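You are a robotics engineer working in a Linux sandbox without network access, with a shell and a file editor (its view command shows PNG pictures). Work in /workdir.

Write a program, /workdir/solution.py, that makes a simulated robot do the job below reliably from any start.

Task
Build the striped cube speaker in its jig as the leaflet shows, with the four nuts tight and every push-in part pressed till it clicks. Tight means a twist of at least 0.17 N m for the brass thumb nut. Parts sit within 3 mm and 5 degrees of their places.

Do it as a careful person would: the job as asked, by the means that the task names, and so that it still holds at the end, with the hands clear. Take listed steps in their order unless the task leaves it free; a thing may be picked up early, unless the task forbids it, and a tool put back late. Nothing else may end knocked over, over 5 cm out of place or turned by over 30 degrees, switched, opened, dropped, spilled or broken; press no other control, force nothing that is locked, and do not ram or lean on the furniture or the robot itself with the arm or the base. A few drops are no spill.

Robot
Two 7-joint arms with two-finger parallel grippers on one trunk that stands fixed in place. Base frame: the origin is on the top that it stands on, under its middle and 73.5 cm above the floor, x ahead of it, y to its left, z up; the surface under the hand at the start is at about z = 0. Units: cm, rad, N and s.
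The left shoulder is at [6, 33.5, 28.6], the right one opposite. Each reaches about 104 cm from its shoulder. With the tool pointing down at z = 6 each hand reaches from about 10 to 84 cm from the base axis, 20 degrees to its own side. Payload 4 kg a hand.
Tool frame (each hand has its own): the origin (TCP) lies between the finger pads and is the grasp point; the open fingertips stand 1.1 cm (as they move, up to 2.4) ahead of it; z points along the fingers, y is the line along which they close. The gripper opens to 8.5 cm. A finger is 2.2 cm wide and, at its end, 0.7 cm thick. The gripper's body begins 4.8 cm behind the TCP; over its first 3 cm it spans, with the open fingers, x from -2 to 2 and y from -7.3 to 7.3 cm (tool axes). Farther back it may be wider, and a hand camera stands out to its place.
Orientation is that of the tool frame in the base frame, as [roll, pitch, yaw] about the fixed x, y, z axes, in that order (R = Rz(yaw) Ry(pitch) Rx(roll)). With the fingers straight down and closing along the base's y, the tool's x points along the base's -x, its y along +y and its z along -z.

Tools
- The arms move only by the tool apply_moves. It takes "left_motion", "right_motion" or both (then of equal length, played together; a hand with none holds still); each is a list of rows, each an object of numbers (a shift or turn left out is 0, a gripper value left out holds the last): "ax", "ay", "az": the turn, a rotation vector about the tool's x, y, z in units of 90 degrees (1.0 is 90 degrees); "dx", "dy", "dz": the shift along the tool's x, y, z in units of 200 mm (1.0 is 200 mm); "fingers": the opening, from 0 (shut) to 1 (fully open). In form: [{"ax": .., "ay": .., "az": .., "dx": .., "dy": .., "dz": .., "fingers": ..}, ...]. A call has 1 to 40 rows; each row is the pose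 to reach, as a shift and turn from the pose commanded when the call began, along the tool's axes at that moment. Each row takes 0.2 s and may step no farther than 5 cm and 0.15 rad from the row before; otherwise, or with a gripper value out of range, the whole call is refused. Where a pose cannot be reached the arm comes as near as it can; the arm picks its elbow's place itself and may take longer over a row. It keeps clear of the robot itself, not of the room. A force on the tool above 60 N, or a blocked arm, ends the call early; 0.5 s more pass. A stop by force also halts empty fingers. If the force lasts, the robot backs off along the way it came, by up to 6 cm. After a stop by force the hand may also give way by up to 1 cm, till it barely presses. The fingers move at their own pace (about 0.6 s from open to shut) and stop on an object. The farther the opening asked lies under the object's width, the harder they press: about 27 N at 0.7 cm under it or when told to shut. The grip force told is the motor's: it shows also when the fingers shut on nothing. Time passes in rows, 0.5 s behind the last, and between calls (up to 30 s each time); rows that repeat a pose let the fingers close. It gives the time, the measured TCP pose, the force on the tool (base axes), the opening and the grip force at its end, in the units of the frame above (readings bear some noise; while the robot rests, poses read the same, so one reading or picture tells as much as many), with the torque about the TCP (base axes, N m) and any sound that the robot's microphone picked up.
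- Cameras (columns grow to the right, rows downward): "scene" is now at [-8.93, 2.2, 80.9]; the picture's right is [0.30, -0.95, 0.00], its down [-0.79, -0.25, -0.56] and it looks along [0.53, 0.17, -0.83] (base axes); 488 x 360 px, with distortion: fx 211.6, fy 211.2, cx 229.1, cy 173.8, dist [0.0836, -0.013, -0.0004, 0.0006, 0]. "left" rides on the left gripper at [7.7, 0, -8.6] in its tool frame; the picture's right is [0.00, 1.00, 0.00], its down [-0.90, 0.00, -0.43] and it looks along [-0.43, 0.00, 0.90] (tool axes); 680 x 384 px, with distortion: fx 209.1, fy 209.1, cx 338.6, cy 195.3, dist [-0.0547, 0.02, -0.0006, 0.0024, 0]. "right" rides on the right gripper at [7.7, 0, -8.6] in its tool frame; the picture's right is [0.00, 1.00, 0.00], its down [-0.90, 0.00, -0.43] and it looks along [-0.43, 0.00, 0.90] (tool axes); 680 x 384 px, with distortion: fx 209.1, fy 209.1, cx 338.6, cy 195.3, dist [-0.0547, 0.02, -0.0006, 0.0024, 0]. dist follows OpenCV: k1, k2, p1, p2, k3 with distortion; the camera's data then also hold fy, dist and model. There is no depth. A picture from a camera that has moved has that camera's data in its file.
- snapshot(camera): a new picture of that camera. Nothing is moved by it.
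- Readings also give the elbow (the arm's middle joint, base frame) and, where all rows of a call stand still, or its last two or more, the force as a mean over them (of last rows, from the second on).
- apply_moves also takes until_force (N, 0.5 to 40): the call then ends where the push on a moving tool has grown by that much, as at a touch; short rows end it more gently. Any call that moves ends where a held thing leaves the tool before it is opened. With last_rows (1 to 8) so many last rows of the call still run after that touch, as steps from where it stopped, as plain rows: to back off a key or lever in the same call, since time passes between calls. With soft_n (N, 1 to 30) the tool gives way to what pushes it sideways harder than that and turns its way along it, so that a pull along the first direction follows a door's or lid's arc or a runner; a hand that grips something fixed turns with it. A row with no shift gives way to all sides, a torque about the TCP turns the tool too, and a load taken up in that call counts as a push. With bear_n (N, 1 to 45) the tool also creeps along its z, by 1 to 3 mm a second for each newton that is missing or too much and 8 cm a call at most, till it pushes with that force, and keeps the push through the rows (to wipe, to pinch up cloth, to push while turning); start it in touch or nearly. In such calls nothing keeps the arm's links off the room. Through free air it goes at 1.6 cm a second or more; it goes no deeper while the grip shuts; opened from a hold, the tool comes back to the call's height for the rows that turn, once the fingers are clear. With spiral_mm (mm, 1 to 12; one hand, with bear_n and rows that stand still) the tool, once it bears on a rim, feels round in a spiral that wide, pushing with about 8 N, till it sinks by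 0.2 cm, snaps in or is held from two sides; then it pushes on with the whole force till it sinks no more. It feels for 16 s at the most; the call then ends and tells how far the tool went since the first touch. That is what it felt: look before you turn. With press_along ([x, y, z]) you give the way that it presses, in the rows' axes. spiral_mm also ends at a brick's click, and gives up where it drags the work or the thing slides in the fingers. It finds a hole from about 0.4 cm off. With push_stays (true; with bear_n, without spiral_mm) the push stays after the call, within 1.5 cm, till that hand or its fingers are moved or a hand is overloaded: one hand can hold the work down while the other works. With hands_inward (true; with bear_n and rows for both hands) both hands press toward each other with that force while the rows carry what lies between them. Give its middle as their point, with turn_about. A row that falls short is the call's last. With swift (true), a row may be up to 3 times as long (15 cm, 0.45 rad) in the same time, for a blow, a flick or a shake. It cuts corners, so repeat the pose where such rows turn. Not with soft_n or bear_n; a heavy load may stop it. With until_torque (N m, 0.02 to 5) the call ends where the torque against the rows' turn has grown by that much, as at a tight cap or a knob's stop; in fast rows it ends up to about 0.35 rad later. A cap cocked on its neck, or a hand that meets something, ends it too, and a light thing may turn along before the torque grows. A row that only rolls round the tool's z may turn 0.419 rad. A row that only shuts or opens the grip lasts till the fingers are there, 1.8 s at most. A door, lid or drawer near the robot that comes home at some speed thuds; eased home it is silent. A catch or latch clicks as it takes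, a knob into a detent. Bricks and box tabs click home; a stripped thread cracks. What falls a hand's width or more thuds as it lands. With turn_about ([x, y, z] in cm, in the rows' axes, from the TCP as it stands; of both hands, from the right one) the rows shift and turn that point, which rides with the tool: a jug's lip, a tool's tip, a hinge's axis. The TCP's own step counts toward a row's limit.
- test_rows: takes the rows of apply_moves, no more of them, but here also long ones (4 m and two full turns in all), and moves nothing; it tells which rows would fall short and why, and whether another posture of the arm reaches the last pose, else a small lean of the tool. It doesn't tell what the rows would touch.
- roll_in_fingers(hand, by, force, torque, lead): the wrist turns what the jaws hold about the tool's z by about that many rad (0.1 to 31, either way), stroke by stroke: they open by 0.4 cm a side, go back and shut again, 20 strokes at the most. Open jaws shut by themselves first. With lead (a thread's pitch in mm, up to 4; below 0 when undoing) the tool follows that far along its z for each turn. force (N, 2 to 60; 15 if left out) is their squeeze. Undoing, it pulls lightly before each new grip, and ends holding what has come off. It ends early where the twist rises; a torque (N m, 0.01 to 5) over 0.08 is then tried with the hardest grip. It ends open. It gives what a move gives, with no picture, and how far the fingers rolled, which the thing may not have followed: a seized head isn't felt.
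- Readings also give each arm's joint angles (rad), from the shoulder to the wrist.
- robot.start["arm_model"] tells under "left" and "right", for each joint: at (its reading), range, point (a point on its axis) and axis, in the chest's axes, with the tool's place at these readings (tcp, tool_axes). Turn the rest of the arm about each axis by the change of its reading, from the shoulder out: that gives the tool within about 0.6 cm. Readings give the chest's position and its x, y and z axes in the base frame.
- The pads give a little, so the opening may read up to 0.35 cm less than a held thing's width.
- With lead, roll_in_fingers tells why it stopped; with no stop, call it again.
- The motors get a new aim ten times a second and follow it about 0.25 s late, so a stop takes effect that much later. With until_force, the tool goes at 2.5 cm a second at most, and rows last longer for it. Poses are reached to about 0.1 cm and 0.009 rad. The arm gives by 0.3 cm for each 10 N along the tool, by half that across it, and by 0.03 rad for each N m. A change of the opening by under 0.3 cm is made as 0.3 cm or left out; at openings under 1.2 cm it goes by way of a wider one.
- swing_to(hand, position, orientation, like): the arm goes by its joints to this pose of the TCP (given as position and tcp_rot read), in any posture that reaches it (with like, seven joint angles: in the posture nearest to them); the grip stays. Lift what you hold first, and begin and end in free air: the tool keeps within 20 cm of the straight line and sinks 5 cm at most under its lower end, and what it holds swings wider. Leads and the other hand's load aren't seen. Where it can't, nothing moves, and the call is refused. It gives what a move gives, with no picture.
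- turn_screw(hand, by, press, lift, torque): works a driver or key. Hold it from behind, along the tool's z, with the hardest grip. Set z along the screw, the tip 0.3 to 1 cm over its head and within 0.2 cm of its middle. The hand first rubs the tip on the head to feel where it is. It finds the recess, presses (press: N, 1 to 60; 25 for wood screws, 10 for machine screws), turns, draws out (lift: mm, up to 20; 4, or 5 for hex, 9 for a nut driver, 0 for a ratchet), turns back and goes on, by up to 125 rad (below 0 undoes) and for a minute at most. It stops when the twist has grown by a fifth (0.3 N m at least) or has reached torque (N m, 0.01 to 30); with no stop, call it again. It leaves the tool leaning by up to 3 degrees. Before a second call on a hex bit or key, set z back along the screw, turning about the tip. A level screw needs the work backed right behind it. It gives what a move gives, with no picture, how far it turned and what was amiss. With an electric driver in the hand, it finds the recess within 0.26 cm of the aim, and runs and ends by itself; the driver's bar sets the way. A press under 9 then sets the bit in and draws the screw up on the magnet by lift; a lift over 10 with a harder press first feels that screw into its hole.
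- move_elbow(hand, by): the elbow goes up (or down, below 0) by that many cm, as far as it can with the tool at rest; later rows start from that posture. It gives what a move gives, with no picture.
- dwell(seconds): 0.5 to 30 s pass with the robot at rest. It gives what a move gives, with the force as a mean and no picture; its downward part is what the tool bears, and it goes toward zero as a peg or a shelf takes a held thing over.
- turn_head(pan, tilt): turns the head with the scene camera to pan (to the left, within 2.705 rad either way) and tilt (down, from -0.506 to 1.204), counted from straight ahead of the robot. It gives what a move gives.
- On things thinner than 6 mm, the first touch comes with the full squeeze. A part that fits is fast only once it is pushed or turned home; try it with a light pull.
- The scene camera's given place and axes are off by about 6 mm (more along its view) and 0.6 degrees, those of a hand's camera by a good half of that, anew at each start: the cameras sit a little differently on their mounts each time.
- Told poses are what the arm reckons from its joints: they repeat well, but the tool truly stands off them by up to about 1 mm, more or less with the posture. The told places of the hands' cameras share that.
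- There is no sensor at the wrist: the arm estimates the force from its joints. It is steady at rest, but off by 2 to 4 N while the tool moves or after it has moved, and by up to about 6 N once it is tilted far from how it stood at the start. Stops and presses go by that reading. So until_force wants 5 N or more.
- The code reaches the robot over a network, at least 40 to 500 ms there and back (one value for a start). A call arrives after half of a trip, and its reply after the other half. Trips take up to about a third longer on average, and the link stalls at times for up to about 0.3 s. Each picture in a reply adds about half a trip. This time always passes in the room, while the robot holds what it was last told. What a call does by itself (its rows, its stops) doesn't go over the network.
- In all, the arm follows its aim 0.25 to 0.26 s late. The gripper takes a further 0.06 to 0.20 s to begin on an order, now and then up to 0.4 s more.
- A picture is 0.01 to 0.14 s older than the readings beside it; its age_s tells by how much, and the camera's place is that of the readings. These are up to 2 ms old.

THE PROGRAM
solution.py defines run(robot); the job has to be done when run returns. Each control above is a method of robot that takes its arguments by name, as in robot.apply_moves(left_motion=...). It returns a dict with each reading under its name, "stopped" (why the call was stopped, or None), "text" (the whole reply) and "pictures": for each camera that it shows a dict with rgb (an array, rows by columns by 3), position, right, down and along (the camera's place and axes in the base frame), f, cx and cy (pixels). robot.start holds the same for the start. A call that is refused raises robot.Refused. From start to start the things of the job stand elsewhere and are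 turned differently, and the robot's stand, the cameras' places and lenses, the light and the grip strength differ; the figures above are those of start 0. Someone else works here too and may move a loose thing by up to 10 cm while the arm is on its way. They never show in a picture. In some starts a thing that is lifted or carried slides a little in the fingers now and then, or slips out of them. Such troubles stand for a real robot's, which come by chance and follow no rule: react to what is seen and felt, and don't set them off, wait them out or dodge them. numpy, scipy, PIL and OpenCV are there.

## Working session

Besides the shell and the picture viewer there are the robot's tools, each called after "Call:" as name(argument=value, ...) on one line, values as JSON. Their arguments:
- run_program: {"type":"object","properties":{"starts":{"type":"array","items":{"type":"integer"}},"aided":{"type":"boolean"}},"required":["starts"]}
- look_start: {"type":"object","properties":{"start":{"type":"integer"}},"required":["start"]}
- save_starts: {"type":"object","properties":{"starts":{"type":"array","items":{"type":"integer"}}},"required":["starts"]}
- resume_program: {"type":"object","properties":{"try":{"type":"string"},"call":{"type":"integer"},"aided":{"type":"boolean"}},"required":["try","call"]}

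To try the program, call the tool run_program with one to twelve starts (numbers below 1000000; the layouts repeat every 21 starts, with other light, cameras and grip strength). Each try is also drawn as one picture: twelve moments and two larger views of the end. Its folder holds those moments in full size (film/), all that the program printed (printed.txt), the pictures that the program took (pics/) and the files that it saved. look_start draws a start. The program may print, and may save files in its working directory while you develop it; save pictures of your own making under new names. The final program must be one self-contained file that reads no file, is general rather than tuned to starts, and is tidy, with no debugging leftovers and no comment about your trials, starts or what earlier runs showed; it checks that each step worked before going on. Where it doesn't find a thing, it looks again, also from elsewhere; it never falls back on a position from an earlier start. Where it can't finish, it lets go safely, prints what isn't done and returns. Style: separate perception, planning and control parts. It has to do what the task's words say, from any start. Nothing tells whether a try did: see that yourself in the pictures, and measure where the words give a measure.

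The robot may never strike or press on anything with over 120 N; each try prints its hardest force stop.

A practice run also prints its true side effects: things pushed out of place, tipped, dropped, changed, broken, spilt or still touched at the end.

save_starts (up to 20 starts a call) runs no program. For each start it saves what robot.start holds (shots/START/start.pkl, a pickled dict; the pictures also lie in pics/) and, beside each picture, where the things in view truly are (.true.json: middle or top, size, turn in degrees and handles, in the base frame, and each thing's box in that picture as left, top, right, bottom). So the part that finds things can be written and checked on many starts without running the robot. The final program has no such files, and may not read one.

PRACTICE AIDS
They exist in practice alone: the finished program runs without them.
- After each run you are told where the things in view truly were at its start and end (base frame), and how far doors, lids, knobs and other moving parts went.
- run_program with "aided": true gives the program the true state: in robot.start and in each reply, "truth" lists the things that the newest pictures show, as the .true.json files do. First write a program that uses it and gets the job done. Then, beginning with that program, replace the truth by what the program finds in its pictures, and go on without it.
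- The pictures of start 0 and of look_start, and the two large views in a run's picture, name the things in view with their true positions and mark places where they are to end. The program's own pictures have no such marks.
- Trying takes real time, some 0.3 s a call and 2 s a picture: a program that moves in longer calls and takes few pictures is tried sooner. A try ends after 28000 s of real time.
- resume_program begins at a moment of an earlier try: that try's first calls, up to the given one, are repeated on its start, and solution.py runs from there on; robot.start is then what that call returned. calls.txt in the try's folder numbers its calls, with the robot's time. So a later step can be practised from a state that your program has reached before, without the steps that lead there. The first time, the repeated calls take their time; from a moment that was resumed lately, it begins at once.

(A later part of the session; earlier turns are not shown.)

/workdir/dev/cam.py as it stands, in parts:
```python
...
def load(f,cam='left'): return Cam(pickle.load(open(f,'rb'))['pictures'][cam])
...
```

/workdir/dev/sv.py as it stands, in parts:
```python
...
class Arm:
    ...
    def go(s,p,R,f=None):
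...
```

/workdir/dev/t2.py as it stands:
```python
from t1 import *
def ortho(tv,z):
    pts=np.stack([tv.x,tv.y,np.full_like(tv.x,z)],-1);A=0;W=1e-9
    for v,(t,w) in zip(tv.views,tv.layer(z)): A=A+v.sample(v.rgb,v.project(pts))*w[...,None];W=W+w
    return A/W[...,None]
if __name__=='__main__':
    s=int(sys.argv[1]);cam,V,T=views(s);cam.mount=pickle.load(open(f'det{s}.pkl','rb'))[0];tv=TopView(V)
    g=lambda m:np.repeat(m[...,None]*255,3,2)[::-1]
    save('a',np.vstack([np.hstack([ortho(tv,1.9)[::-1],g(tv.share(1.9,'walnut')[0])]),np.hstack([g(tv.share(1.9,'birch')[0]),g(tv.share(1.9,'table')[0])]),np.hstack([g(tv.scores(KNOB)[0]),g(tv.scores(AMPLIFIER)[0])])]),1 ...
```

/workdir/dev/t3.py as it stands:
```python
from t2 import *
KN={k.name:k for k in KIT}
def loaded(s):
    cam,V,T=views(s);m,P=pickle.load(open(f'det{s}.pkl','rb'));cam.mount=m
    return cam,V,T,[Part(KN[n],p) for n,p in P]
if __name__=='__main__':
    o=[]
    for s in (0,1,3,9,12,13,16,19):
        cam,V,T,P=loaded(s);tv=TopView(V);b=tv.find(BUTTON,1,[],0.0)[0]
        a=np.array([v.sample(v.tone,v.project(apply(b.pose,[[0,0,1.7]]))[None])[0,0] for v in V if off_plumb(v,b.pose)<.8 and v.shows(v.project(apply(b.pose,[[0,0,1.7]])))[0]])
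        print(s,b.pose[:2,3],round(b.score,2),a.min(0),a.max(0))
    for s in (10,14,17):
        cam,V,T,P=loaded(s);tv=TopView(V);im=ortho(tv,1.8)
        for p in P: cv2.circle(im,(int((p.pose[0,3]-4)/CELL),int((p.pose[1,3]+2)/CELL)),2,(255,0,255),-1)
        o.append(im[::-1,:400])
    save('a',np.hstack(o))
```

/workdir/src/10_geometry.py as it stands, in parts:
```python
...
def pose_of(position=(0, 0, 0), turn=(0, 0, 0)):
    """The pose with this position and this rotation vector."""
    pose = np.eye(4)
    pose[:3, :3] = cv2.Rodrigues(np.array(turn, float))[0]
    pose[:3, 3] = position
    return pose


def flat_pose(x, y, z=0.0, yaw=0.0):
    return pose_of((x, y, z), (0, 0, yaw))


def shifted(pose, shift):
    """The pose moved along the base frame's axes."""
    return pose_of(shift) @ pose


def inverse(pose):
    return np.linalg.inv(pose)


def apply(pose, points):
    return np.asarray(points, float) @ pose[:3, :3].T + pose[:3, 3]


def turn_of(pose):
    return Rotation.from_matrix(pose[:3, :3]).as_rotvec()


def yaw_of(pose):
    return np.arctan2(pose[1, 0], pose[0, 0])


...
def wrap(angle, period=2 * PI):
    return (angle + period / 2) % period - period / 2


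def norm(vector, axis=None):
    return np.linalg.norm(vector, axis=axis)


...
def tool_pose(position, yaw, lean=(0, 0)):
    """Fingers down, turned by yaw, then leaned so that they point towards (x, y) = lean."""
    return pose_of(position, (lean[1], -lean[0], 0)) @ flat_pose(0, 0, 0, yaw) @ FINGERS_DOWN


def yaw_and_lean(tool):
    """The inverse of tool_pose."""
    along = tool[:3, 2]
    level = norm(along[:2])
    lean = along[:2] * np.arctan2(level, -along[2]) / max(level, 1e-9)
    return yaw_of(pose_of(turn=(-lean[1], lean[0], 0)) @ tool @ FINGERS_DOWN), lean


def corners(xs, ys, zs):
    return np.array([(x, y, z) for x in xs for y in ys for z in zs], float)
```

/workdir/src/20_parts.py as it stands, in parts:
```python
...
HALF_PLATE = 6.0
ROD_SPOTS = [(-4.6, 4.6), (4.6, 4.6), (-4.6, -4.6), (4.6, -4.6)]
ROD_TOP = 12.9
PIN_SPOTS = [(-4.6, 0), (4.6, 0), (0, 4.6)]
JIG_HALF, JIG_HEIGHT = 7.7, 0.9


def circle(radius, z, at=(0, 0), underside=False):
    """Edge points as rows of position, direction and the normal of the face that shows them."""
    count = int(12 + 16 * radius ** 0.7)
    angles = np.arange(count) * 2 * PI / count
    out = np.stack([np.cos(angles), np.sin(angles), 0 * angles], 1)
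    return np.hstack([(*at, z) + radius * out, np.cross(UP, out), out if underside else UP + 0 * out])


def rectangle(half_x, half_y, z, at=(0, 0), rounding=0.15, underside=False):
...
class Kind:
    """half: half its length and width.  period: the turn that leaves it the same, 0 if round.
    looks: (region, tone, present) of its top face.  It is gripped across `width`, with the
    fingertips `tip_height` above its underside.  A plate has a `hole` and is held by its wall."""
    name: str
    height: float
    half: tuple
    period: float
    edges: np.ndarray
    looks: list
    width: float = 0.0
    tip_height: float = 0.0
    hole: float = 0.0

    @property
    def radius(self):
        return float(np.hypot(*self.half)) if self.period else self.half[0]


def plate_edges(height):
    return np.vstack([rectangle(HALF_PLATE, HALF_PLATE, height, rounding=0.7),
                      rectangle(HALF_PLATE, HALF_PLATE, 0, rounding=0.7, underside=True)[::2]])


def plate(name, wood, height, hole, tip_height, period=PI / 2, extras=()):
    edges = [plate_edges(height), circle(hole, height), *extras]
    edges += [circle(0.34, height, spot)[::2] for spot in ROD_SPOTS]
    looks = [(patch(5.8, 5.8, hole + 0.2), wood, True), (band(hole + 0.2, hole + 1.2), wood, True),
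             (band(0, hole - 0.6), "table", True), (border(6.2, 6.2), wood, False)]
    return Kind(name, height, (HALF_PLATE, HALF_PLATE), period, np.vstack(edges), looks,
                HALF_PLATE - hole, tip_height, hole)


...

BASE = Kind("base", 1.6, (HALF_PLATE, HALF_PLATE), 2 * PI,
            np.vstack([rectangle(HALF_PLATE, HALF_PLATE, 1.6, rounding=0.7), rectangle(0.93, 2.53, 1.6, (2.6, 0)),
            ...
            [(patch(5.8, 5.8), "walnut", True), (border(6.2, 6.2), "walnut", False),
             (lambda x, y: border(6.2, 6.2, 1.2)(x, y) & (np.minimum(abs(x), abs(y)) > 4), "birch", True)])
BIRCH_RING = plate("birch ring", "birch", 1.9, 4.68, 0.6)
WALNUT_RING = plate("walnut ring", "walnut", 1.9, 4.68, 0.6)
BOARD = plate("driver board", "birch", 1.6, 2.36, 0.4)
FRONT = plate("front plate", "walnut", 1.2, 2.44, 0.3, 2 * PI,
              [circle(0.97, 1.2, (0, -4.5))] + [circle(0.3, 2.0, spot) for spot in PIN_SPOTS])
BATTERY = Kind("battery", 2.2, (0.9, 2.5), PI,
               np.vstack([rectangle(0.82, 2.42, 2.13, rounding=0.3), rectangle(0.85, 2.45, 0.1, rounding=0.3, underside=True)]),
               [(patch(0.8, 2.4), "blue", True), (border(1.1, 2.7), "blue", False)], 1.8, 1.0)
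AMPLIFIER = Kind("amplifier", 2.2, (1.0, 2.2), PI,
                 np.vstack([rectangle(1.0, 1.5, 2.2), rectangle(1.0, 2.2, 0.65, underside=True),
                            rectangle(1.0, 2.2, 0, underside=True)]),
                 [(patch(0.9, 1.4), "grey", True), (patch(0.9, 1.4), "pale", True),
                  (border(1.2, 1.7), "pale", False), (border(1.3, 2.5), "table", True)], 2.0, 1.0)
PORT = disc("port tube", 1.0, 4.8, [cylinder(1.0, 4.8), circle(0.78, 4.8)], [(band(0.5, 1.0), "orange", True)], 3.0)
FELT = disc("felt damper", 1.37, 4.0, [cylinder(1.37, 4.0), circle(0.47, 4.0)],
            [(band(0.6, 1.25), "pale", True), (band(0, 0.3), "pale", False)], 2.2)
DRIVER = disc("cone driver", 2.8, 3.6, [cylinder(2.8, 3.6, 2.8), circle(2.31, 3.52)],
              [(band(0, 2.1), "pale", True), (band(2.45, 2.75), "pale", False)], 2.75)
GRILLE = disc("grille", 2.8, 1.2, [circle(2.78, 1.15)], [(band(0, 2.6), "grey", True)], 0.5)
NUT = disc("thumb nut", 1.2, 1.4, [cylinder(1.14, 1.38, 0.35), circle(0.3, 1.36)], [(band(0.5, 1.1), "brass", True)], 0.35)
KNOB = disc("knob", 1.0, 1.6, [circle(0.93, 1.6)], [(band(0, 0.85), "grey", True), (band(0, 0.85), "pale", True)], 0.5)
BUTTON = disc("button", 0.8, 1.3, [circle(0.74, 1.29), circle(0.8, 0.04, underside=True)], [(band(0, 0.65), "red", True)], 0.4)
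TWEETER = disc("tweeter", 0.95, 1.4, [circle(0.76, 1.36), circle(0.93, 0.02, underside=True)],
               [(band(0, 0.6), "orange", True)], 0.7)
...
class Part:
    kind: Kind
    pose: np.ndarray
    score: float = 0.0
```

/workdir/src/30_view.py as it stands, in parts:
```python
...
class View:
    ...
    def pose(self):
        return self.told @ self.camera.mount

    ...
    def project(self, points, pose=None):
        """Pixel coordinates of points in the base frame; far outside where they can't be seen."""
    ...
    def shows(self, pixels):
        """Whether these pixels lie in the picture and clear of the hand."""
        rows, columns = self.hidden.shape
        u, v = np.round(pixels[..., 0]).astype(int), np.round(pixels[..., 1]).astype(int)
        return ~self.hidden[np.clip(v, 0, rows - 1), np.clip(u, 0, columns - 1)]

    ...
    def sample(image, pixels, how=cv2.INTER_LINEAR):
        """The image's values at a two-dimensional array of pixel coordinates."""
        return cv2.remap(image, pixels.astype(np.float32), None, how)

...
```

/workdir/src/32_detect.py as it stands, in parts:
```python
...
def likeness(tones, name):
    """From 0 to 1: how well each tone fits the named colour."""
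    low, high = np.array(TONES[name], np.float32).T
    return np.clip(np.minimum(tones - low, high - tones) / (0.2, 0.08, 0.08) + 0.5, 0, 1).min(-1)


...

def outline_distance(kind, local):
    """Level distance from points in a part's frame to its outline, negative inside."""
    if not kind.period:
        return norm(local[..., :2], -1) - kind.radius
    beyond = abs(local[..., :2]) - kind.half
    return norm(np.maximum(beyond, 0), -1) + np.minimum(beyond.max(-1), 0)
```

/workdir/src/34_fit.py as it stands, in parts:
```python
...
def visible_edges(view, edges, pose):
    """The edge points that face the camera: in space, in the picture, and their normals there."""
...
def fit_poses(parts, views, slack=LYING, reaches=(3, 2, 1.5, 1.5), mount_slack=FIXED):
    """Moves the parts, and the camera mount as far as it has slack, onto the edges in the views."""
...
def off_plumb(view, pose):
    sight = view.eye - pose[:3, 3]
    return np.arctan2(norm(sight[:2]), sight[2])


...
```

```bash
cd /workdir; grep -n -E '^(go|swing|grip)' runs/009_start0/printed.txt | sed -n 14,52p | cut -c1-190; ls runs/009_start0/pics | head -5; python - <<'EOF'
import pickle,glob,numpy as np
print({tuple((np.array(r['arm_model']['left']['point'][1])+r['chest position']).round(1)) for r in (pickle.load(open(f,'rb')) for f in glob.glob('/workdir/shots/*/start.pkl'))})
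for f in sorted(glob.glob('/workdir/shots/*/start.pkl'))[:21]:
    r=pickle.load(open(f,'rb'));print(r['left_position'],r['right_position'],end='; ')
EOF
cd dev; cat > t10.py <<'EOF'
from t3 import *
for s in (0,3,8,13,17,19):
    cam,V,T,P=loaded(s);b=P[0];o=[]
    for v in V:
        if off_plumb(v,b.pose)<.75 and len(visible_edges(v,b.kind.edges,b.pose)[0])>100:
            q=Part(b.kind,b.pose.copy());fit_poses([q],[v]);o.append([*(q.pose-b.pose)[:2,3]*10,(yaw_of(q.pose)-yaw_of(b.pose))*1000])
    print(s,b.pose[:2,3],np.round(o,1).tolist())
EOF
python t10.py
```

```text
23:grip [2.05] -> [51.61 11.91  6.33] [-3.14, -0.001, 1.576] None [0.471, 0.737, 0.066, 1.628, -0.063, 0.782, -1.953] F [0.3, -0.4, -0.1] w 2.04 0.1 270.9
26:go [51.69 11.95 20.  ] -> [51.75 12.02 20.05] [3.142, -0.001, 1.576] None [0.487, 0.548, 0.094, 1.468, -0.054, 1.131, -1.958] F [0.1, 1.1, -0.8] w 2.04 0.1 272.4
29:swing [84.7  34.31 18.83] -> [84.74 34.32 18.78] [3.138, -0.796, -0.021] None [-0.042, 0.806, -0.01, 1.346, -0.202, 0.197, 0.243] F [-2.1, -1.7, -1.1] w 2.04 0.0 280.1
30:go [92.7  34.31  6.83] -> [92.67 34.3   6.87] [-3.138, -0.803, -0.035] None [-0.04, 1.147, -0.017, 1.014, -0.194, 0.183, 0.25] F [-2.0, -2.0, -2.0] w 3.25 0.0 282.0
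31:go [94.7  34.31  2.83] -> [94.73 34.3   2.77] [-3.138, -0.801, -0.037] None [-0.037, 1.264, -0.01, 0.88, -0.192, 0.202, 0.244] F [-2.8, -0.3, -0.4] w 3.25 0.0 283.4
32:grip [0] -> [94.73 34.31  2.86] [-3.138, -0.805, -0.035] None [-0.037, 1.262, -0.014, 0.883, -0.192, 0.197, 0.244] F [-2.9, 0.0, 0.0] w 1.33 27.2 284.8
33:go [94.7  34.31  4.33] -> [94.64 34.3   4.3 ] [-3.136, -0.801, -0.038] None [-0.033, 1.236, -0.005, 0.892, -0.192, 0.216, 0.239] F [-1.2, -0.9, -3.8] w 1.33 27.3 286.2
35:go [76.21 33.69  4.33] -> [76.19 33.62  4.32] [3.14, -0.805, 0.004] None [-0.099, 0.935, -0.131, 1.74, -0.178, -0.344, 0.257] F [0.4, -0.4, -3.3] w 1.33 27.1 289.3
37:go [76.21 33.69  2.63] -> [76.3  33.67  2.85] [3.14, -0.804, 0.005] stopped in row 4 (left hand): the force on the tool changed by as much as was asked; the commanded pose now lies on the
38:grip [2.82] -> [76.29 33.67  2.84] [3.14, -0.804, 0.005] None [-0.103, 0.97, -0.136, 1.733, -0.168, -0.368, 0.253] F [-2.1, -1.1, 0.3] w 2.84 0.1 292.8
39:go [73.29 33.67 10.84] -> [73.23 33.65 10.88] [3.14, -0.804, 0.005] None [-0.098, 0.759, -0.12, 1.845, -0.19, -0.271, 0.248] F [-1.4, -0.9, -1.8] w 2.84 0.0 294.2
42:swing [70 29 19] -> [70.02 29.03 19.01] [-3.14, -0.001, 1.57] None [0.077, 0.904, 0.045, 0.815, -0.035, 1.424, -1.614] F [1.0, -0.8, 0.3] w 2.84 0.0 300.8
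43:go [68.73 29.5  19.  ] -> [68.72 29.48 18.94] [-3.142, 0.0, 1.57] None [0.072, 0.862, 0.044, 0.902, -0.033, 1.379, -1.607] F [2.0, -0.9, -0.7] w 2.84 0.0 301.7
44:go [71.73 28.5  10.  ] -> [71.75 28.48  9.95] [-3.138, -0.001, 1.57] None [0.075, 1.026, 0.023, 0.85, -0.021, 1.269, -1.628] F [-0.6, -1.5, 0.4] w 2.84 0.1 303.2
45:go [71.73 28.5   3.  ] -> [71.75 28.51  3.19] [3.138, 0.0, 1.571] None [0.077, 1.098, 0.03, 0.922, -0.028, 1.119, -1.623] F [0.2, 0.1, 0.2] w 2.84 0.0 304.3
47:grip [0] -> [71.74 28.49  3.09] [3.138, 0.0, 1.571] None [0.077, 1.1, 0.03, 0.922, -0.028, 1.119, -1.623] F [0.2, 0.7, -0.5] w 1.33 26.4 305.9
48:go [71.73 28.5   5.  ] -> [71.72 28.53  5.02] [3.14, 0.0, 1.571] None [0.079, 1.075, 0.031, 0.909, -0.03, 1.155, -1.621] F [0.9, -0.2, -3.0] w 1.33 26.8 307.3
49:go [70.73 28.5  19.  ] -> [70.66 28.53 19.  ] [3.14, 0.0, 1.571] None [0.084, 0.923, 0.045, 0.775, -0.037, 1.442, -1.621] F [0.2, -0.6, -1.1] w 1.33 26.8 308.9
50:go [51.69 11.95 19.  ] -> [51.69 11.92 19.02] [3.134, 0.0, 1.572] None [0.438, 0.555, 0.012, 1.491, -0.005, 1.091, -1.998] F [1.4, 0.1, -1.2] w 1.33 27.5 311.0
51:go [51.69 11.95 16.3 ] -> [51.68 11.9  16.19] [-3.137, 0.005, 1.573] None [0.433, 0.593, 0.01, 1.522, -0.014, 1.028, -1.99] F [-0.2, -0.4, 0.0] w 1.33 26.9 311.9
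54:go [51.69 11.95 15.  ] -> [51.72 12.02 15.8 ] [-3.136, 0.002, 1.573] stopped in row 3 (left hand): the force on the tool changed by as much as was asked; the commanded pose now lies on th
57:go [51.69 11.95  8.2 ] -> [51.72 12.03 15.78] [-3.136, 0.002, 1.573] stopped in row 2 (left hand): the force on the tool changed by as much as was asked; the commanded pose now lies on th
60:grip [2.05] -> [51.75 11.94 15.76] [-3.136, 0.002, 1.573] None [0.436, 0.6, 0.016, 1.525, -0.014, 1.021, -1.99] F [-0.6, 0.6, -0.3] w 2.04 0.0 316.7
63:go [51.69 11.95 20.  ] -> [51.64 11.95 20.01] [-3.138, 0.002, 1.573] None [0.442, 0.548, 0.021, 1.466, -0.016, 1.129, -1.99] F [0.7, 0.0, -0.7] w 2.04 0.1 317.9
66:swing [85.85 15.02 18.71] -> [85.84 15.04 18.68] [3.136, -0.904, -0.237] None [0.199, 0.86, -0.021, 1.326, -0.257, 0.052, 0.283] F [-2.2, -1.6, -1.3] w 2.04 0.1 325.7
67:go [93.85 15.02  6.71] -> [93.83 15.11  6.71] [-3.133, -0.899, -0.246] None [0.173, 1.21, -0.035, 0.953, -0.232, 0.086, 0.295] F [-2.2, -0.6, -2.1] w 3.25 0.2 327.7
68:go [95.85 15.02  2.71] -> [95.85 14.98  2.75] [-3.135, -0.899, -0.246] None [0.171, 1.328, -0.031, 0.805, -0.229, 0.115, 0.293] F [-2.5, -1.0, -1.4] w 3.25 0.0 329.1
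69:grip [0] -> [95.84 14.97  2.74] [-3.135, -0.899, -0.244] None [0.173, 1.328, -0.031, 0.806, -0.229, 0.115, 0.291] F [-2.2, -0.7, -1.3] w 1.36 26.6 330.7
70:go [95.85 15.02  4.21] -> [95.83 15.03  4.16] [-3.133, -0.899, -0.248] None [0.175, 1.302, -0.023, 0.813, -0.229, 0.131, 0.286] F [-2.1, -0.4, -3.9] w 1.33 27.1 332.2
72:go [76.04 29.19  4.21] -> [76.02 29.1   4.37] [3.14, -0.899, 0.005] None [-0.021, 0.967, -0.155, 1.805, -0.26, -0.545, 0.279] F [-1.7, -1.3, -4.0] w 1.33 26.7 336.0
74:go [76.04 29.19  2.51] -> [76.09 29.21  2.74] [3.138, -0.897, 0.005] stopped in row 4 (left hand): the force on the tool changed by as much as was asked; the commanded pose now lies on th
75:grip [2.82] -> [76.   29.17  2.74] [3.138, -0.897, 0.005] None [-0.024, 1.004, -0.159, 1.796, -0.244, -0.572, 0.271] F [-1.3, -2.3, -0.5] w 2.84 0.1 339.3
76:go [73.   29.17 10.74] -> [72.99 29.16 10.7 ] [3.138, -0.897, 0.005] None [-0.01, 0.789, -0.141, 1.918, -0.29, -0.482, 0.278] F [-1.5, -2.1, -2.5] w 2.84 0.0 340.8
79:swing [70 24 19] -> [69.97 24.01 18.97] [3.14, -0.001, 1.569] None [0.147, 0.916, 0.026, 0.789, -0.019, 1.435, -1.698] F [1.2, -0.1, -2.4] w 2.84 0.0 347.7
80:go [68.73 25.   19.  ] -> [68.71 24.98 19.04] [3.138, 0.0, 1.568] None [0.134, 0.871, 0.024, 0.88, -0.019, 1.388, -1.684] F [0.9, -1.1, -0.2] w 2.84 0.1 348.6
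81:go [71.73 24.   10.  ] -> [71.82 23.95  9.98] [3.14, -0.002, 1.569] None [0.147, 1.038, 0.035, 0.822, -0.031, 1.279, -1.689] F [0.0, 0.1, -0.6] w 2.57 0.0 349.9
82:go [71.73 24.    3.  ] -> [71.62 24.06  3.05] [-3.138, 0.002, 1.578] None [0.147, 1.114, 0.04, 0.888, -0.042, 1.145, -1.689] F [0.4, -0.2, 0.2] w 2.57 0.1 351.1
84:go [71.76 23.96  3.03] -> [71.72 23.9   2.98] [3.138, 0.0, 1.569] None [0.152, 1.112, 0.04, 0.895, -0.038, 1.133, -1.686] F [-0.2, -0.3, 0.2] w 2.57 0.1 352.2
86:grip [0] -> [71.71 23.91  2.99] [3.14, 0.0, 1.569] None [0.15, 1.112, 0.04, 0.894, -0.038, 1.134, -1.684] F [-0.3, -1.0, 0.3] w 1.33 26.1 353.9
190_left.json
190_left.png
192_left.json
192_left.png
195_left.json
{(np.float64(5.9), np.float64(33.5), np.float64(28.6)), (np.float64(6.1), np.float64(33.5), np.float64(28.6)), (np.float64(6.0), np.float64(33.5), np.float64(28.6)), (np.float64(6.2), np.float64(33.5), np.float64(28.6)), (np.float64(6.3), np.float64(33.4), np.float64(28.6)), (np.float64(5.8), np.float64(33.5), np.float64(28.6)), (np.float64(6.0), np.float64(33.6), np.float64(28.6))}
[47.2, 50.84, 32.93] [37.59, -1.77, 26.6]; [46.51, 45.38, 30.07] [37.6, 1.65, 32.34]; [42.86, 45.73, 33.48] [37.35, 4.64, 28.46]; [47.66, 44.62, 30.77] [37.61, -0.54, 26.05]; [47.7, 48.48, 29.88] [37.6, -0.11, 33.09]; [37.95, 43.17, 32.92] [37.4, -4.0, 34.62]; [43.9, 41.13, 25.27] [37.54, -2.0, 29.98]; [44.63, 48.39, 30.7] [37.67, -0.76, 32.55]; [45.94, 55.96, 32.56] [37.55, 1.46, 27.16]; [51.28, 41.83, 28.46] [37.26, -5.18, 33.62]; [41.51, 43.12, 34.99] [37.5, 2.67, 28.39]; [40.6, 54.68, 35.09] [37.46, 3.8, 34.07]; [45.74, 42.86, 34.8] [37.36, 4.64, 26.57]; [42.95, 49.28, 33.92] [37.46, 3.26, 27.36]; [46.5, 59.04, 25.19] [37.28, 4.98, 28.32]; [42.14, 46.49, 28.19] [37.62, -0.85, 27.03]; [39.18, 49.82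, 35.09] [37.41, 4.62, 25.45]; [43.66, 45.0, 24.64] [37.64, 1.03, 30.95]; [48.21, 57.61, 28.58] [37.36, 4.64, 32.52]; [48.46, 55.57, 24.69] [37.54, -2.93, 28.77]; 0 [57.04 12.05] [[-0.3, 0.3, -8.4], [0.2, 0.1, 1.8], [0.1, -0.1, -0.8], [-0.0, -0.0, 2.0], [-0.3, -0.2, -0.6], [0.3, -0.1, 2.5], [-0.0, -0.1, 1.6]]
3 [61.89 12.11] [[-0.3, 0.1, -3.5], [-0.3, -0.2, 1.7], [-0.1, 0.1, -1.9], [-0.1, 0.0, 0.5], [0.1, 0.0, 0.0]]
8 [56.99 12.08] [[-0.2, 0.1, -0.7], [0.4, 0.2, -4.6], [0.2, -0.0, -1.6], [0.1, -0.1, 2.5], [-0.6, -0.4, -6.1], [-0.3, 0.2, 1.9], [0.0, 0.1, 0.4]]
13 [61.98 11.9 ] [[0.1, 0.0, -3.6], [-0.3, 0.1, -2.6], [0.0, -0.0, -2.4], [0.1, 0.1, 3.1], [0.1, -0.2, 1.9]]
17 [67.02 12.19] [[0.0, 0.0, 0.1], [-0.1, 0.1, -0.2], [-0.0, -0.1, 0.1], [-0.1, -0.2, -1.5], [-0.1, 0.1, -0.1]]
19 [56.92 12.11] [[-0.2, 0.4, -6.1], [-0.1, -0.2, 2.1], [0.2, 0.3, -4.3], [-0.1, 0.0, 1.5], [-0.1, -0.2, -3.1], [0.7, -0.0, -1.2], [0.2, -0.2, -1.0]]
```

```bash
cd /workdir && cat > src/00_head.py <<'EOF'
"""Builds the striped cube speaker in its jig with the left arm and its hand camera."""

from dataclasses import dataclass
from functools import cached_property, lru_cache

import cv2
import numpy as np
from scipy.spatial import ConvexHull
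from scipy.spatial.transform import Rotation
EOF
cat > src/15_hand.py <<'EOF'
# ======================================================================================
# The shape of the hand, in the tool frame.
# ======================================================================================

FULL_OPENING = 8.5
FINGER_HALF_WIDTH = 1.1
CAMERA_IN_TOOL = pose_of((7.69, 0, -8.69), (0, -0.4454, 0)) @ flat_pose(0, 0, 0, PI / 2)


def tip_reach(opening):
    """How far the fingertips stand ahead of the TCP: they swing on an arc."""
    return np.sqrt(5.715 ** 2 - (opening / 2 - 0.5) ** 2) - 3.21


def finger_hulls(opening):
    """Convex hulls round the fingertips, the fingers, their links and the palm."""
    half, tip = opening / 2, tip_reach(opening)
    across = (-FINGER_HALF_WIDTH, FINGER_HALF_WIDTH)
    fingertip = corners(across, (half, half + 0.7), (tip - 0.6, tip))
    finger = corners(across, (half, half + 1.25), (tip - 3.9, tip - 0.6))
    links = np.vstack([corners((-1.95, 1.95), (half - 0.1, half + 3.1), [tip - 4.0]),
                       corners((-1.95, 1.95), (0.5, 7.4), [-6.5])])
    palm = corners((-2, 2), (0, 3.75), (-4.7, -6.5))
    return [hull * (1, side, 1) for hull in (fingertip, finger, links, palm) for side in (1, -1)]


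def hand_hulls(opening):
    """The fingers' hulls and those of the body, its plug, the camera and the wrist."""
    angles = np.arange(8) * PI / 4 + PI / 8
    body = np.array([(4.1 * np.cos(a), 4.1 * np.sin(a), z) for a in angles for z in (-7.8, -14)])
    plug = corners((-5.4, -3), (-1.5, 1.5), (-7.8, -14))
    camera = apply(CAMERA_IN_TOOL, corners((-2.3, 2.3), (-2.3, 2.3), (0.2, -3)))
    wrist = np.vstack([corners((-4.7, 4.7), (-4.7, 4.7), (-14, -35)), corners([10], (-4.5, 4.5), (-16, -22))])
    return finger_hulls(opening) + [body, plug, camera, wrist]
EOF
python - <<'EOF'
s=open('/workdir/src/20_parts.py').read()
s=s.replace('''    @property
    def radius(self):
        return float(np.hypot(*self.half)) if self.period else self.half[0]
''','''    bumps: tuple = ()

    @property
    def radius(self):
        return float(np.hypot(*self.half)) if self.period else self.half[0]

    @cached_property
    def outline(self):
        """Points round its underside."""
        return (rectangle(*self.half, 0, rounding=0) if self.period else circle(self.radius, 0))[:, :3]

    @cached_property
    def top(self):
        """Points all over its top, dense enough that no finger fits between them."""
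        grid = corners(*[np.arange(-self.radius, self.radius, 0.6)] * 2, [0])
        grid = grid[(outline_distance(self, grid) < 0) & (norm(grid, 1) >= self.hole)]
        rims = [self.outline] + [circle(self.hole, 0)[:, :3]] * bool(self.hole)
        return np.vstack([np.vstack([grid, *rims]) + self.height * UP, *(bump[:, :3] for bump in self.bumps)])


def outline_distance(kind, local):
    """Level distance from points in a part's frame to its outline, negative inside."""
    if not kind.period:
        return norm(local[..., :2], -1) - kind.radius
    beyond = abs(local[..., :2]) - kind.half
    return norm(np.maximum(beyond, 0), -1) + np.minimum(beyond.max(-1), 0)
''').replace("    hole: float = 0.0\n\n    bumps","    hole: float = 0.0\n    bumps")
s=s.replace('''def plate(name, wood, height, hole, tip_height, period=PI / 2, extras=()):
    edges = [plate_edges(height), circle(hole, height), *extras]''','''def plate(name, wood, height, hole, tip_height, period=PI / 2, marks=(), bumps=()):
    edges = [plate_edges(height), circle(hole, height), *marks, *bumps]''').replace("HALF_PLATE - hole, tip_height, hole)","HALF_PLATE - hole, tip_height, hole, bumps)")
s=s.replace('''[circle(0.97, 1.2, (0, -4.5))] + [circle(0.3, 2.0, spot) for spot in PIN_SPOTS])''','''[circle(0.97, 1.2, (0, -4.5))], [circle(0.3, 2.0, spot) for spot in PIN_SPOTS])''')
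s=s.replace('''> 4), "birch", True)])''','''> 4), "birch", True)],
            bumps=[circle(0.3, ROD_TOP, spot) for spot in ROD_SPOTS] + JIG_BLOCKS)''')
s=s.replace('''BASE = Kind("base"''','''JIG_BLOCKS = [rectangle(2.1, 2.1, 0.9, at, rounding=0) for at in corners((-5.5, 5.5), (-5.5, 5.5), [0])[:, :2]]
BASE = Kind("base"''').replace("JIG_HALF, JIG_HEIGHT = 7.7, 0.9\n","")
s=s.replace('"pale", False)], 2.75)','"pale", False)], 2.9)')
s=s.replace('''    score: float = 0.0
''','''    score: float = 0.0

    @property
    def top(self):
        return apply(self.pose, self.kind.top)
''')
open('/workdir/src/20_parts.py','w').write(s)
s=open('/workdir/src/32_detect.py').read()
s=s[:s.index('def outline_distance')]+'''def colour_share(part, views):
    """How much of the part's top face has its own colour in the views; 0 if it isn't in them."""
    region, tone, _ = part.kind.looks[0]
    grid = corners(*[np.linspace(-1, 1, 21) * half for half in part.kind.half], [part.kind.height])
    points = apply(part.pose, grid[region(grid[:, 0], grid[:, 1])])
    hits = []
    for view in views:
        pixels = view.project(points)
        hits += list(likeness(view.sample(view.tone, pixels[None])[0], tone)[view.shows(pixels)])
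    return np.sum(hits) / max(len(hits), 0.3 * len(points))
'''
open('/workdir/src/32_detect.py','w').write(s)
EOF
cat > src/50_reach.py <<'EOF'
# ======================================================================================
# Planning: what the left arm reaches, and its ways through free space.
# ======================================================================================

SHOULDER = np.array([6.0, 33.5, 28.6])
UPPER_ARM, FOREARM, WRIST_TO_TCP = 42.08, 31.43, 31.0
NEAREST, EASY_REACH, FARTHEST = 25.5, 72.0, 73.2  # of the wrist from the shoulder
COLUMN_RADIUS = 6.0
LEAFLET_SIDE = -0.5  # the leaflets stand to the right of this y


def wrist_of(tool):
    return tool[:3, 3] - WRIST_TO_TCP * tool[:3, 2] - SHOULDER


def posture(tool):
    """The joint angles that reach this pose with the elbow up."""
    wrist = wrist_of(tool)
    azimuth = np.arctan2(wrist[1], wrist[0])
    elbow = np.arccos(np.clip((wrist @ wrist - UPPER_ARM ** 2 - FOREARM ** 2) / (2 * UPPER_ARM * FOREARM), -1, 1))
    lift = np.arctan2(norm(wrist[:2]), wrist[2]) - np.arctan2(FOREARM * np.sin(elbow), UPPER_ARM + FOREARM * np.cos(elbow))
    rest = (flat_pose(0, 0, 0, azimuth) @ pose_of(turn=(0, lift + elbow, 0))).T @ tool
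    twist = wrap(np.arctan2(rest[1, 2], rest[0, 2]), PI)
    rest = flat_pose(0, 0, 0, -twist) @ rest
    return np.array([-azimuth, lift, 0, elbow, twist, np.arctan2(rest[0, 2], rest[2, 2]),
                     np.arctan2(-rest[1, 0], -rest[1, 1])])


def reachable(tool, farthest=EASY_REACH):
    joints = posture(tool)
    return (NEAREST <= norm(wrist_of(tool)) <= farthest and abs(joints[4]) < 1.0 and abs(joints[5]) < 1.95
            and abs(joints[6]) < 2.8 and polar(tool)[3] > -1.52 * PI)


def within_reach(tool):
    """The pose, leaned about its TCP by the least that brings it into easy reach."""
    yaw, lean = yaw_and_lean(tool)
    outward = (tool[:2, 3] - SHOULDER[:2]) / norm(tool[:2, 3] - SHOULDER[:2])
    for extra in np.arange(0, 1, 0.02):
        leaned = tool_pose(tool[:3, 3], yaw, lean + extra * outward * np.sign(norm(wrist_of(tool)) - 50))
        if NEAREST <= norm(wrist_of(leaned)) <= EASY_REACH and wrist_of(leaned)[:2] @ outward > 12:
            break
    return leaned


def polar(tool):
    """Coordinates in which a straight way keeps the wrist in reach and its last joint in range."""
    wrist = wrist_of(tool)
    azimuth = np.arctan2(wrist[1], wrist[0])
    yaw, lean = yaw_and_lean(tool)
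    return np.array([norm(wrist[:2]), azimuth, tool[2, 3], azimuth - (azimuth - yaw) % (2 * PI), *lean])


def arc_between(start, goal):
    """The way from start to goal round the shoulder, as a function of its share from 0 to 1."""
    first, last = polar(start), polar(goal)

    def pose_at(share):
        radius, azimuth, z, yaw, *lean = first + share * (last - first)
        tool = tool_pose((0, 0, z), yaw, lean)
        tool[:2, 3] = SHOULDER[:2] + radius * np.array([np.cos(azimuth), np.sin(azimuth)]) + WRIST_TO_TCP * tool[:2, 2]
        return tool
    return pose_at


def line_between(start, goal):
    step = inverse(start) @ goal
    return lambda share: start @ pose_of(share * step[:3, 3], share * turn_of(step))


def column_planes(hull, up):
    """The faces of a hull and all that lies over it, scaled so that they tell level distances."""
    planes = np.unique(ConvexHull(np.vstack([hull, hull + 40 * up])).equations.round(5), axis=0)
    return planes / np.maximum(norm(np.cross(planes[:, :3], up), 1), 0.05)[:, None]


@lru_cache(maxsize=512)
def hand_planes(opening, up):
    return [column_planes(hull, np.array(up)) for hull in hand_hulls(opening)]


def clearance(tool, opening, obstacles, load=None):
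    """The level gap that the hand, and its load, keeps from the obstacles when it comes down to this pose."""
    local = apply(inverse(tool), obstacles)
    local = local[(abs(local[:, :2]) < 16).all(1)]
    local = np.vstack([local.T, np.ones(len(local))])
    bodies = hand_planes(round(opening, 2), tuple(tool[2, :3].round(2)))
    if load is not None:
        bodies = bodies + [column_planes(load, tool[2, :3])]
    return min((planes @ local).max(0).min(initial=9.0) for planes in bodies)


def fits_room(tool, opening):
    """Whether the hand keeps off the table, the leaflets and the arm's own column."""
    hulls = [apply(tool, hull) for hull in hand_hulls(opening)]
    points = np.vstack(hulls)
    low = points[points[:, 2] < 30]
    return (np.vstack(hulls[2:])[:, 2].min() > 0.4 and low[:, 1].min(initial=9) > LEAFLET_SIDE
            and norm(low[:, :2] - SHOULDER[:2], 1).min(initial=9) > COLUMN_RADIUS)


def route(start, goal, opening, obstacles, load=None):
    """Ways up, across and down, no higher than it takes to pass over the obstacles."""
    for z in np.arange(max(start[2, 3], goal[2, 3]), 40, 1.5):
        ends = [end if end[2, 3] == z and norm(wrist_of(end)) < FARTHEST else
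                within_reach(shifted(end, (z - end[2, 3]) * UP)) for end in (start, goal)]
        across = arc_between(*ends)
        if all(clearance(shifted(across(share), -1.0 * UP), opening, obstacles, load) > 0.8
               for share in np.linspace(0, 1, 21)):
            break
    return [arc_between(start, ends[0]), across, arc_between(ends[1], goal)]
EOF
cat > src/52_grasp.py <<'EOF'
# ======================================================================================
# Planning: how to take hold of a part so that it can also be put where it belongs.
# ======================================================================================

PICK_SLACK, RELEASE_SLACK = 1.2, 0.6  # by how much the fingers stand wider than the part
LEANS = (0, 0.1, 0.2, 0.3, 0.45, 0.6, 0.75, 0.9)
LEAST_GAP, GOOD_GAP = 0.1, 0.7


@dataclass
class Transfer:
    """grasp: the tool's pose in the part's frame.  goal: the part's pose when it is let go."""
    grasp: np.ndarray
    goal: np.ndarray
    merit: float


def grasps(kind, lean):
    """Tool poses in the part's frame, leaned about the line along which the fingers close."""
    tip_z = max(kind.tip_height, 0.25 + FINGER_HALF_WIDTH * np.sin(lean))
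    ahead = (kind.height - tip_z + FINGER_HALF_WIDTH * np.sin(lean)) * np.tan(lean) / 2
    if kind.hole:
        turns, sides = np.arange(4) * PI / 2, np.array([1, -1]) * (kind.hole + HALF_PLATE) / 2
    else:
        turns, sides = (-PI / 2, PI / 2) if kind.period else np.arange(24) * PI / 12, [0]
    return [flat_pose(0, 0, 0, turn) @ tool_pose((sign * ahead, side, tip_z), 0, (sign * lean, 0))
            @ pose_of((0, 0, -tip_reach(kind.width)))
            for turn in turns for side in sides for sign in ((1, -1) if lean else (1,))]


def equal_turns(kind):
    """Turns of a part that make no difference to the speaker."""
    return np.arange(-12, 12) * PI / 12 if not kind.period else np.arange(-2, 2) * PI / 2 if kind.period < PI else [0.0]


def pose_merit(tool, opening, obstacles, farthest=EASY_REACH):
    """Higher for more room round the hand and an easier posture; None where it can't go."""
    if not (reachable(tool, farthest) and fits_room(tool, opening)):
        return None
    gap = clearance(tool, opening, obstacles)
    return min(gap, GOOD_GAP) + 0.03 * min(gap, 3) - 0.02 * abs(posture(tool)[6]) if gap > LEAST_GAP else None


def possible_picks(part, lean, obstacles):
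    merits = [(pose_merit(part.pose @ grasp, part.kind.width + PICK_SLACK, obstacles), grasp)
              for grasp in grasps(part.kind, lean)]
    return sorted((pair for pair in merits if pair[0] is not None), key=lambda pair: -pair[0])


def plan_transfer(part, seat, obstacles):
    """The best way to bring the part from where it lies to its seat in one grip, or None."""
    kind, options = part.kind, []
    known = {}

    def place_merit(tool):
        key = (tool.round(3) + 0.0).tobytes()
        if key not in known:
            known[key] = pose_merit(tool, kind.width + RELEASE_SLACK, obstacles, FARTHEST)
        return known[key]

    for lean in LEANS[:3] if kind.hole else LEANS[:1]:
        for merit, grasp in possible_picks(part, lean, obstacles):
            for turn in equal_turns(kind):
                for drop in (0.0, 0.3, 0.6) if kind.hole else (0.0,):
                    goal = seat @ flat_pose(0, 0, drop, turn)
                    placing = place_merit(goal @ grasp)
                    if placing is not None:
                        swing = abs(polar(goal @ grasp)[3] - polar(part.pose @ grasp)[3])
                        cost = 3 * lean + 0.5 * drop + 0.01 * swing + 0.2 * abs(turn) * bool(kind.period)
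                        options.append(Transfer(grasp, goal, merit + placing - cost))
    return max(options, key=lambda option: option.merit, default=None)


def free_spots(part, obstacles):
    """Poses on the open table for this part, the nearest first."""
    spots = corners(np.arange(20, 90, 2.0), np.arange(8, 38 - max(part.kind.half), 2.0), [0])
    yaws = [0.0, PI / 2, -PI / 2] if part.kind.hole else [0.0 if part.kind.period else yaw_of(part.pose)]
    margin = 1.0 if part.kind.hole else 2.8
    for yaw in yaws:
        for spot in spots[np.argsort(norm(spots - part.pose[:3, 3], 1))]:
            pose = flat_pose(*spot, yaw)
            if outline_distance(part.kind, apply(inverse(pose), obstacles)).min() > margin:
                yield pose


def plan_staging(part, seat, obstacles):
    """A way to move the part, with a leaning hand if need be, to where it can be gripped for its seat."""
    kind = part.kind
    picks = [(merit - lean, grasp) for lean in LEANS for merit, grasp in possible_picks(part, lean, obstacles)]
    picks = sorted(picks, key=lambda pair: -pair[0])[:6]
    for pose in free_spots(part, obstacles) if picks else ():
        if norm(pose[:2, 3] - SHOULDER[:2]) < NEAREST + 2:
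            continue
        for merit, grasp in picks:
            if (pose_merit(pose @ grasp, kind.width + PICK_SLACK, obstacles) or 0) > 0.5:
                if plan_transfer(Part(kind, pose), seat, obstacles):
                    return Transfer(grasp, pose, merit)
                break
    return None
EOF
cat > src/25_steps.py <<'EOF'
@dataclass
class Step:
    """One part of the leaflet: its spot in the frame of its host, which is the last plate put on,
    the height over that seat at which it first meets something, and how it is made fast."""
    kind: Kind
    spot: tuple
    entry: float
    fixing: str = "laid"


LEAFLET = [
    Step(AMPLIFIER, (-2.6, 0, 1.0), 0.6, "pushed"),
    Step(BATTERY, (2.6, 0, 1.0), 0.6, "pushed"),
    Step(FELT, (0, 2.3, 1.6), 1.6),
    Step(PORT, (0, -2.6, 1.0), 0.6, "pushed"),
    Step(BIRCH_RING, (0, 0, 1.6), ROD_TOP - 1.6),
    Step(WALNUT_RING, (0, 0, 1.9), ROD_TOP - 3.5),
    Step(BIRCH_RING, (0, 0, 1.9), ROD_TOP - 5.4),
    Step(WALNUT_RING, (0, 0, 1.9), ROD_TOP - 7.3),
    Step(BOARD, (0, 0, 1.9), ROD_TOP - 9.2),
    Step(DRIVER, (0, 0, -1.2), 2.8, "pushed"),
    Step(FRONT, (0, 0, 1.6), ROD_TOP - 10.8),
    *(Step(NUT, (*spot, 1.2), ROD_TOP - 12.0, "screwed") for spot in ROD_SPOTS),
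    Step(BUTTON, (0, 4.6, 1.2), 0.8, "pushed"),
    Step(KNOB, (-4.6, 0, 1.2), 0.8, "pushed"),
    Step(KNOB, (4.6, 0, 1.2), 0.8, "pushed"),
    Step(TWEETER, (0, -4.5, 0.6), 0.6, "pushed"),
    Step(GRILLE, (0, 0, 0.8), 0.4, "pushed"),
]
EOF
cd dev && cat > p1.py <<'EOF'
from t3 import *
def desc(T): 
    y,l=yaw_and_lean(T);return f"({T[0,3]:.0f},{T[1,3]:.0f}) y{polar(T)[3]:.1f} l{norm(l):.2f}"
for s in map(int,sys.argv[1:]):
    m,P=pickle.load(open(f'det{s}.pkl','rb'));P=[Part(KN[n],p) for n,p in P];built=[P[0]];loose=P[1:];host=P[0];o=[];t0=time.time()
    for st in LEAFLET:
        c=[p for p in loose if p.kind is st.kind]
        if not c: o.append('none');continue
        p=min(c,key=lambda p:abs(norm(wrist_of(p.pose@pose_of((0,0,3))@FINGERS_DOWN))-50));loose.remove(p)
        ob=np.vstack([q.top for q in loose+built]);seat=host.pose@pose_of(st.spot)
        t=plan_transfer(p,seat,ob);n=st.kind.name[:5]
        if not t:
            g=plan_staging(p,seat,ob)
            if not g: o.append(n+' FAIL');t=None
            else:
                o.append(n+' stage '+desc(p.pose@g.grasp)+f'>({g.goal[0,3]:.0f},{g.goal[1,3]:.0f},{yaw_of(g.goal):.1f})');p.pose=g.goal;t=plan_transfer(p,seat,ob)
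        if t and (len(sys.argv)==2): o.append('\n'+n+' '+desc(p.pose@t.grasp)+' > '+desc(t.goal@t.grasp)+f" gaps {clearance(p.pose@t.grasp,p.kind.width+PICK_SLACK,ob):.2f} {clearance(t.goal@t.grasp,p.kind.width+RELEASE_SLACK,ob):.2f} drop {t.goal[2,3]-seat[2,3]:.1f} turn {yaw_of(t.goal):.1f}")
        p.pose=seat;built.append(p)
        if p.kind.hole: host=p
    print(s,round(time.time()-t0),'|'.join(o),flush=True)
EOF
python p1.py 0
```

```text
0 1 
ampli (38,25) y-1.8 l0.00 > (54,12) y-1.6 l0.00 gaps 2.38 0.20 drop 0.0 turn 0.0|
batte (45,24) y-4.6 l0.00 > (60,12) y-4.7 l0.00 gaps 3.34 0.20 drop 0.0 turn 0.0|felt  stage (26,24) y-3.4 l0.10>(28,16,-0.0)|
felt  (28,16) y-3.7 l0.00 > (57,14) y-3.1 l0.00 gaps 3.37 2.30 drop 0.0 turn 0.5|
port  (31,23) y-3.4 l0.00 > (57,9) y-3.1 l0.00 gaps 9.00 0.98 drop 0.0 turn 0.3|
birch (72,9) y-1.6 l0.00 > (62,12) y-4.7 l0.00 gaps 2.98 0.18 drop 0.6 turn -3.1|
walnu (67,31) y-1.7 l0.00 > (52,12) y-1.6 l0.00 gaps 0.72 1.77 drop 0.0 turn 0.0|birch stage (95,34) y-3.2 l0.60>(84,30,0.0)|
birch (84,35) y-3.1 l0.20 > (57,17) y-3.1 l0.20 gaps 9.00 0.71 drop 0.0 turn 0.0|walnu stage (96,15) y-3.4 l0.75>(82,18,0.0)|
walnu (77,18) y-4.7 l0.10 > (52,12) y-4.7 l0.10 gaps 7.29 1.90 drop 0.0 turn 0.0|
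drive (37,8) y-3.3 l0.00 > (57,8) y-3.1 l0.00 gaps 4.08 3.20 drop 0.0 turn 0.0|
cone  (61,31) y-3.1 l0.00 > (57,12) y-3.1 l0.00 gaps 5.26 3.20 drop 0.0 turn 0.0|
front (18,9) y-3.0 l0.00 > (57,8) y-3.1 l0.00 gaps 9.00 3.20 drop 0.6 turn 0.0|
thumb (45,34) y-3.1 l0.00 > (52,17) y-3.4 l0.00 gaps 2.81 1.20 drop 0.0 turn -0.3|
thumb (40,34) y-3.1 l0.00 > (62,17) y-3.4 l0.00 gaps 4.03 1.20 drop 0.0 turn -0.3|
thumb (34,33) y-2.9 l0.00 > (52,7) y-3.7 l0.00 gaps 1.84 1.20 drop 0.0 turn -0.8|
thumb (31,28) y-3.1 l0.00 > (62,7) y-3.4 l0.00 gaps 2.93 1.20 drop 0.0 turn -0.3|
butto (59,25) y-1.8 l0.00 > (57,17) y-3.4 l0.00 gaps 0.84 0.80 drop 0.0 turn -1.6|knob stage (30,35) y-3.1 l0.10>(34,36,-0.0)|
knob (34,36) y-3.1 l0.00 > (52,12) y-3.1 l0.00 gaps 6.31 0.86 drop 0.0 turn 0.0|knob stage (26,28) y-3.4 l0.20>(32,24,0.0)|
knob (32,24) y-3.7 l0.00 > (62,12) y-3.9 l0.00 gaps 9.00 0.95 drop 0.0 turn -0.3|tweet stage (21,35) y-3.9 l0.45>(34,36,0.0)|
tweet (34,36) y-3.1 l0.00 > (57,8) y-3.1 l0.00 gaps 9.00 2.30 drop 0.0 turn 0.0|
grill (53,27) y-1.6 l0.00 > (57,12) y-3.9 l0.00 gaps 3.28 0.96 drop 0.0 turn -2.4
```

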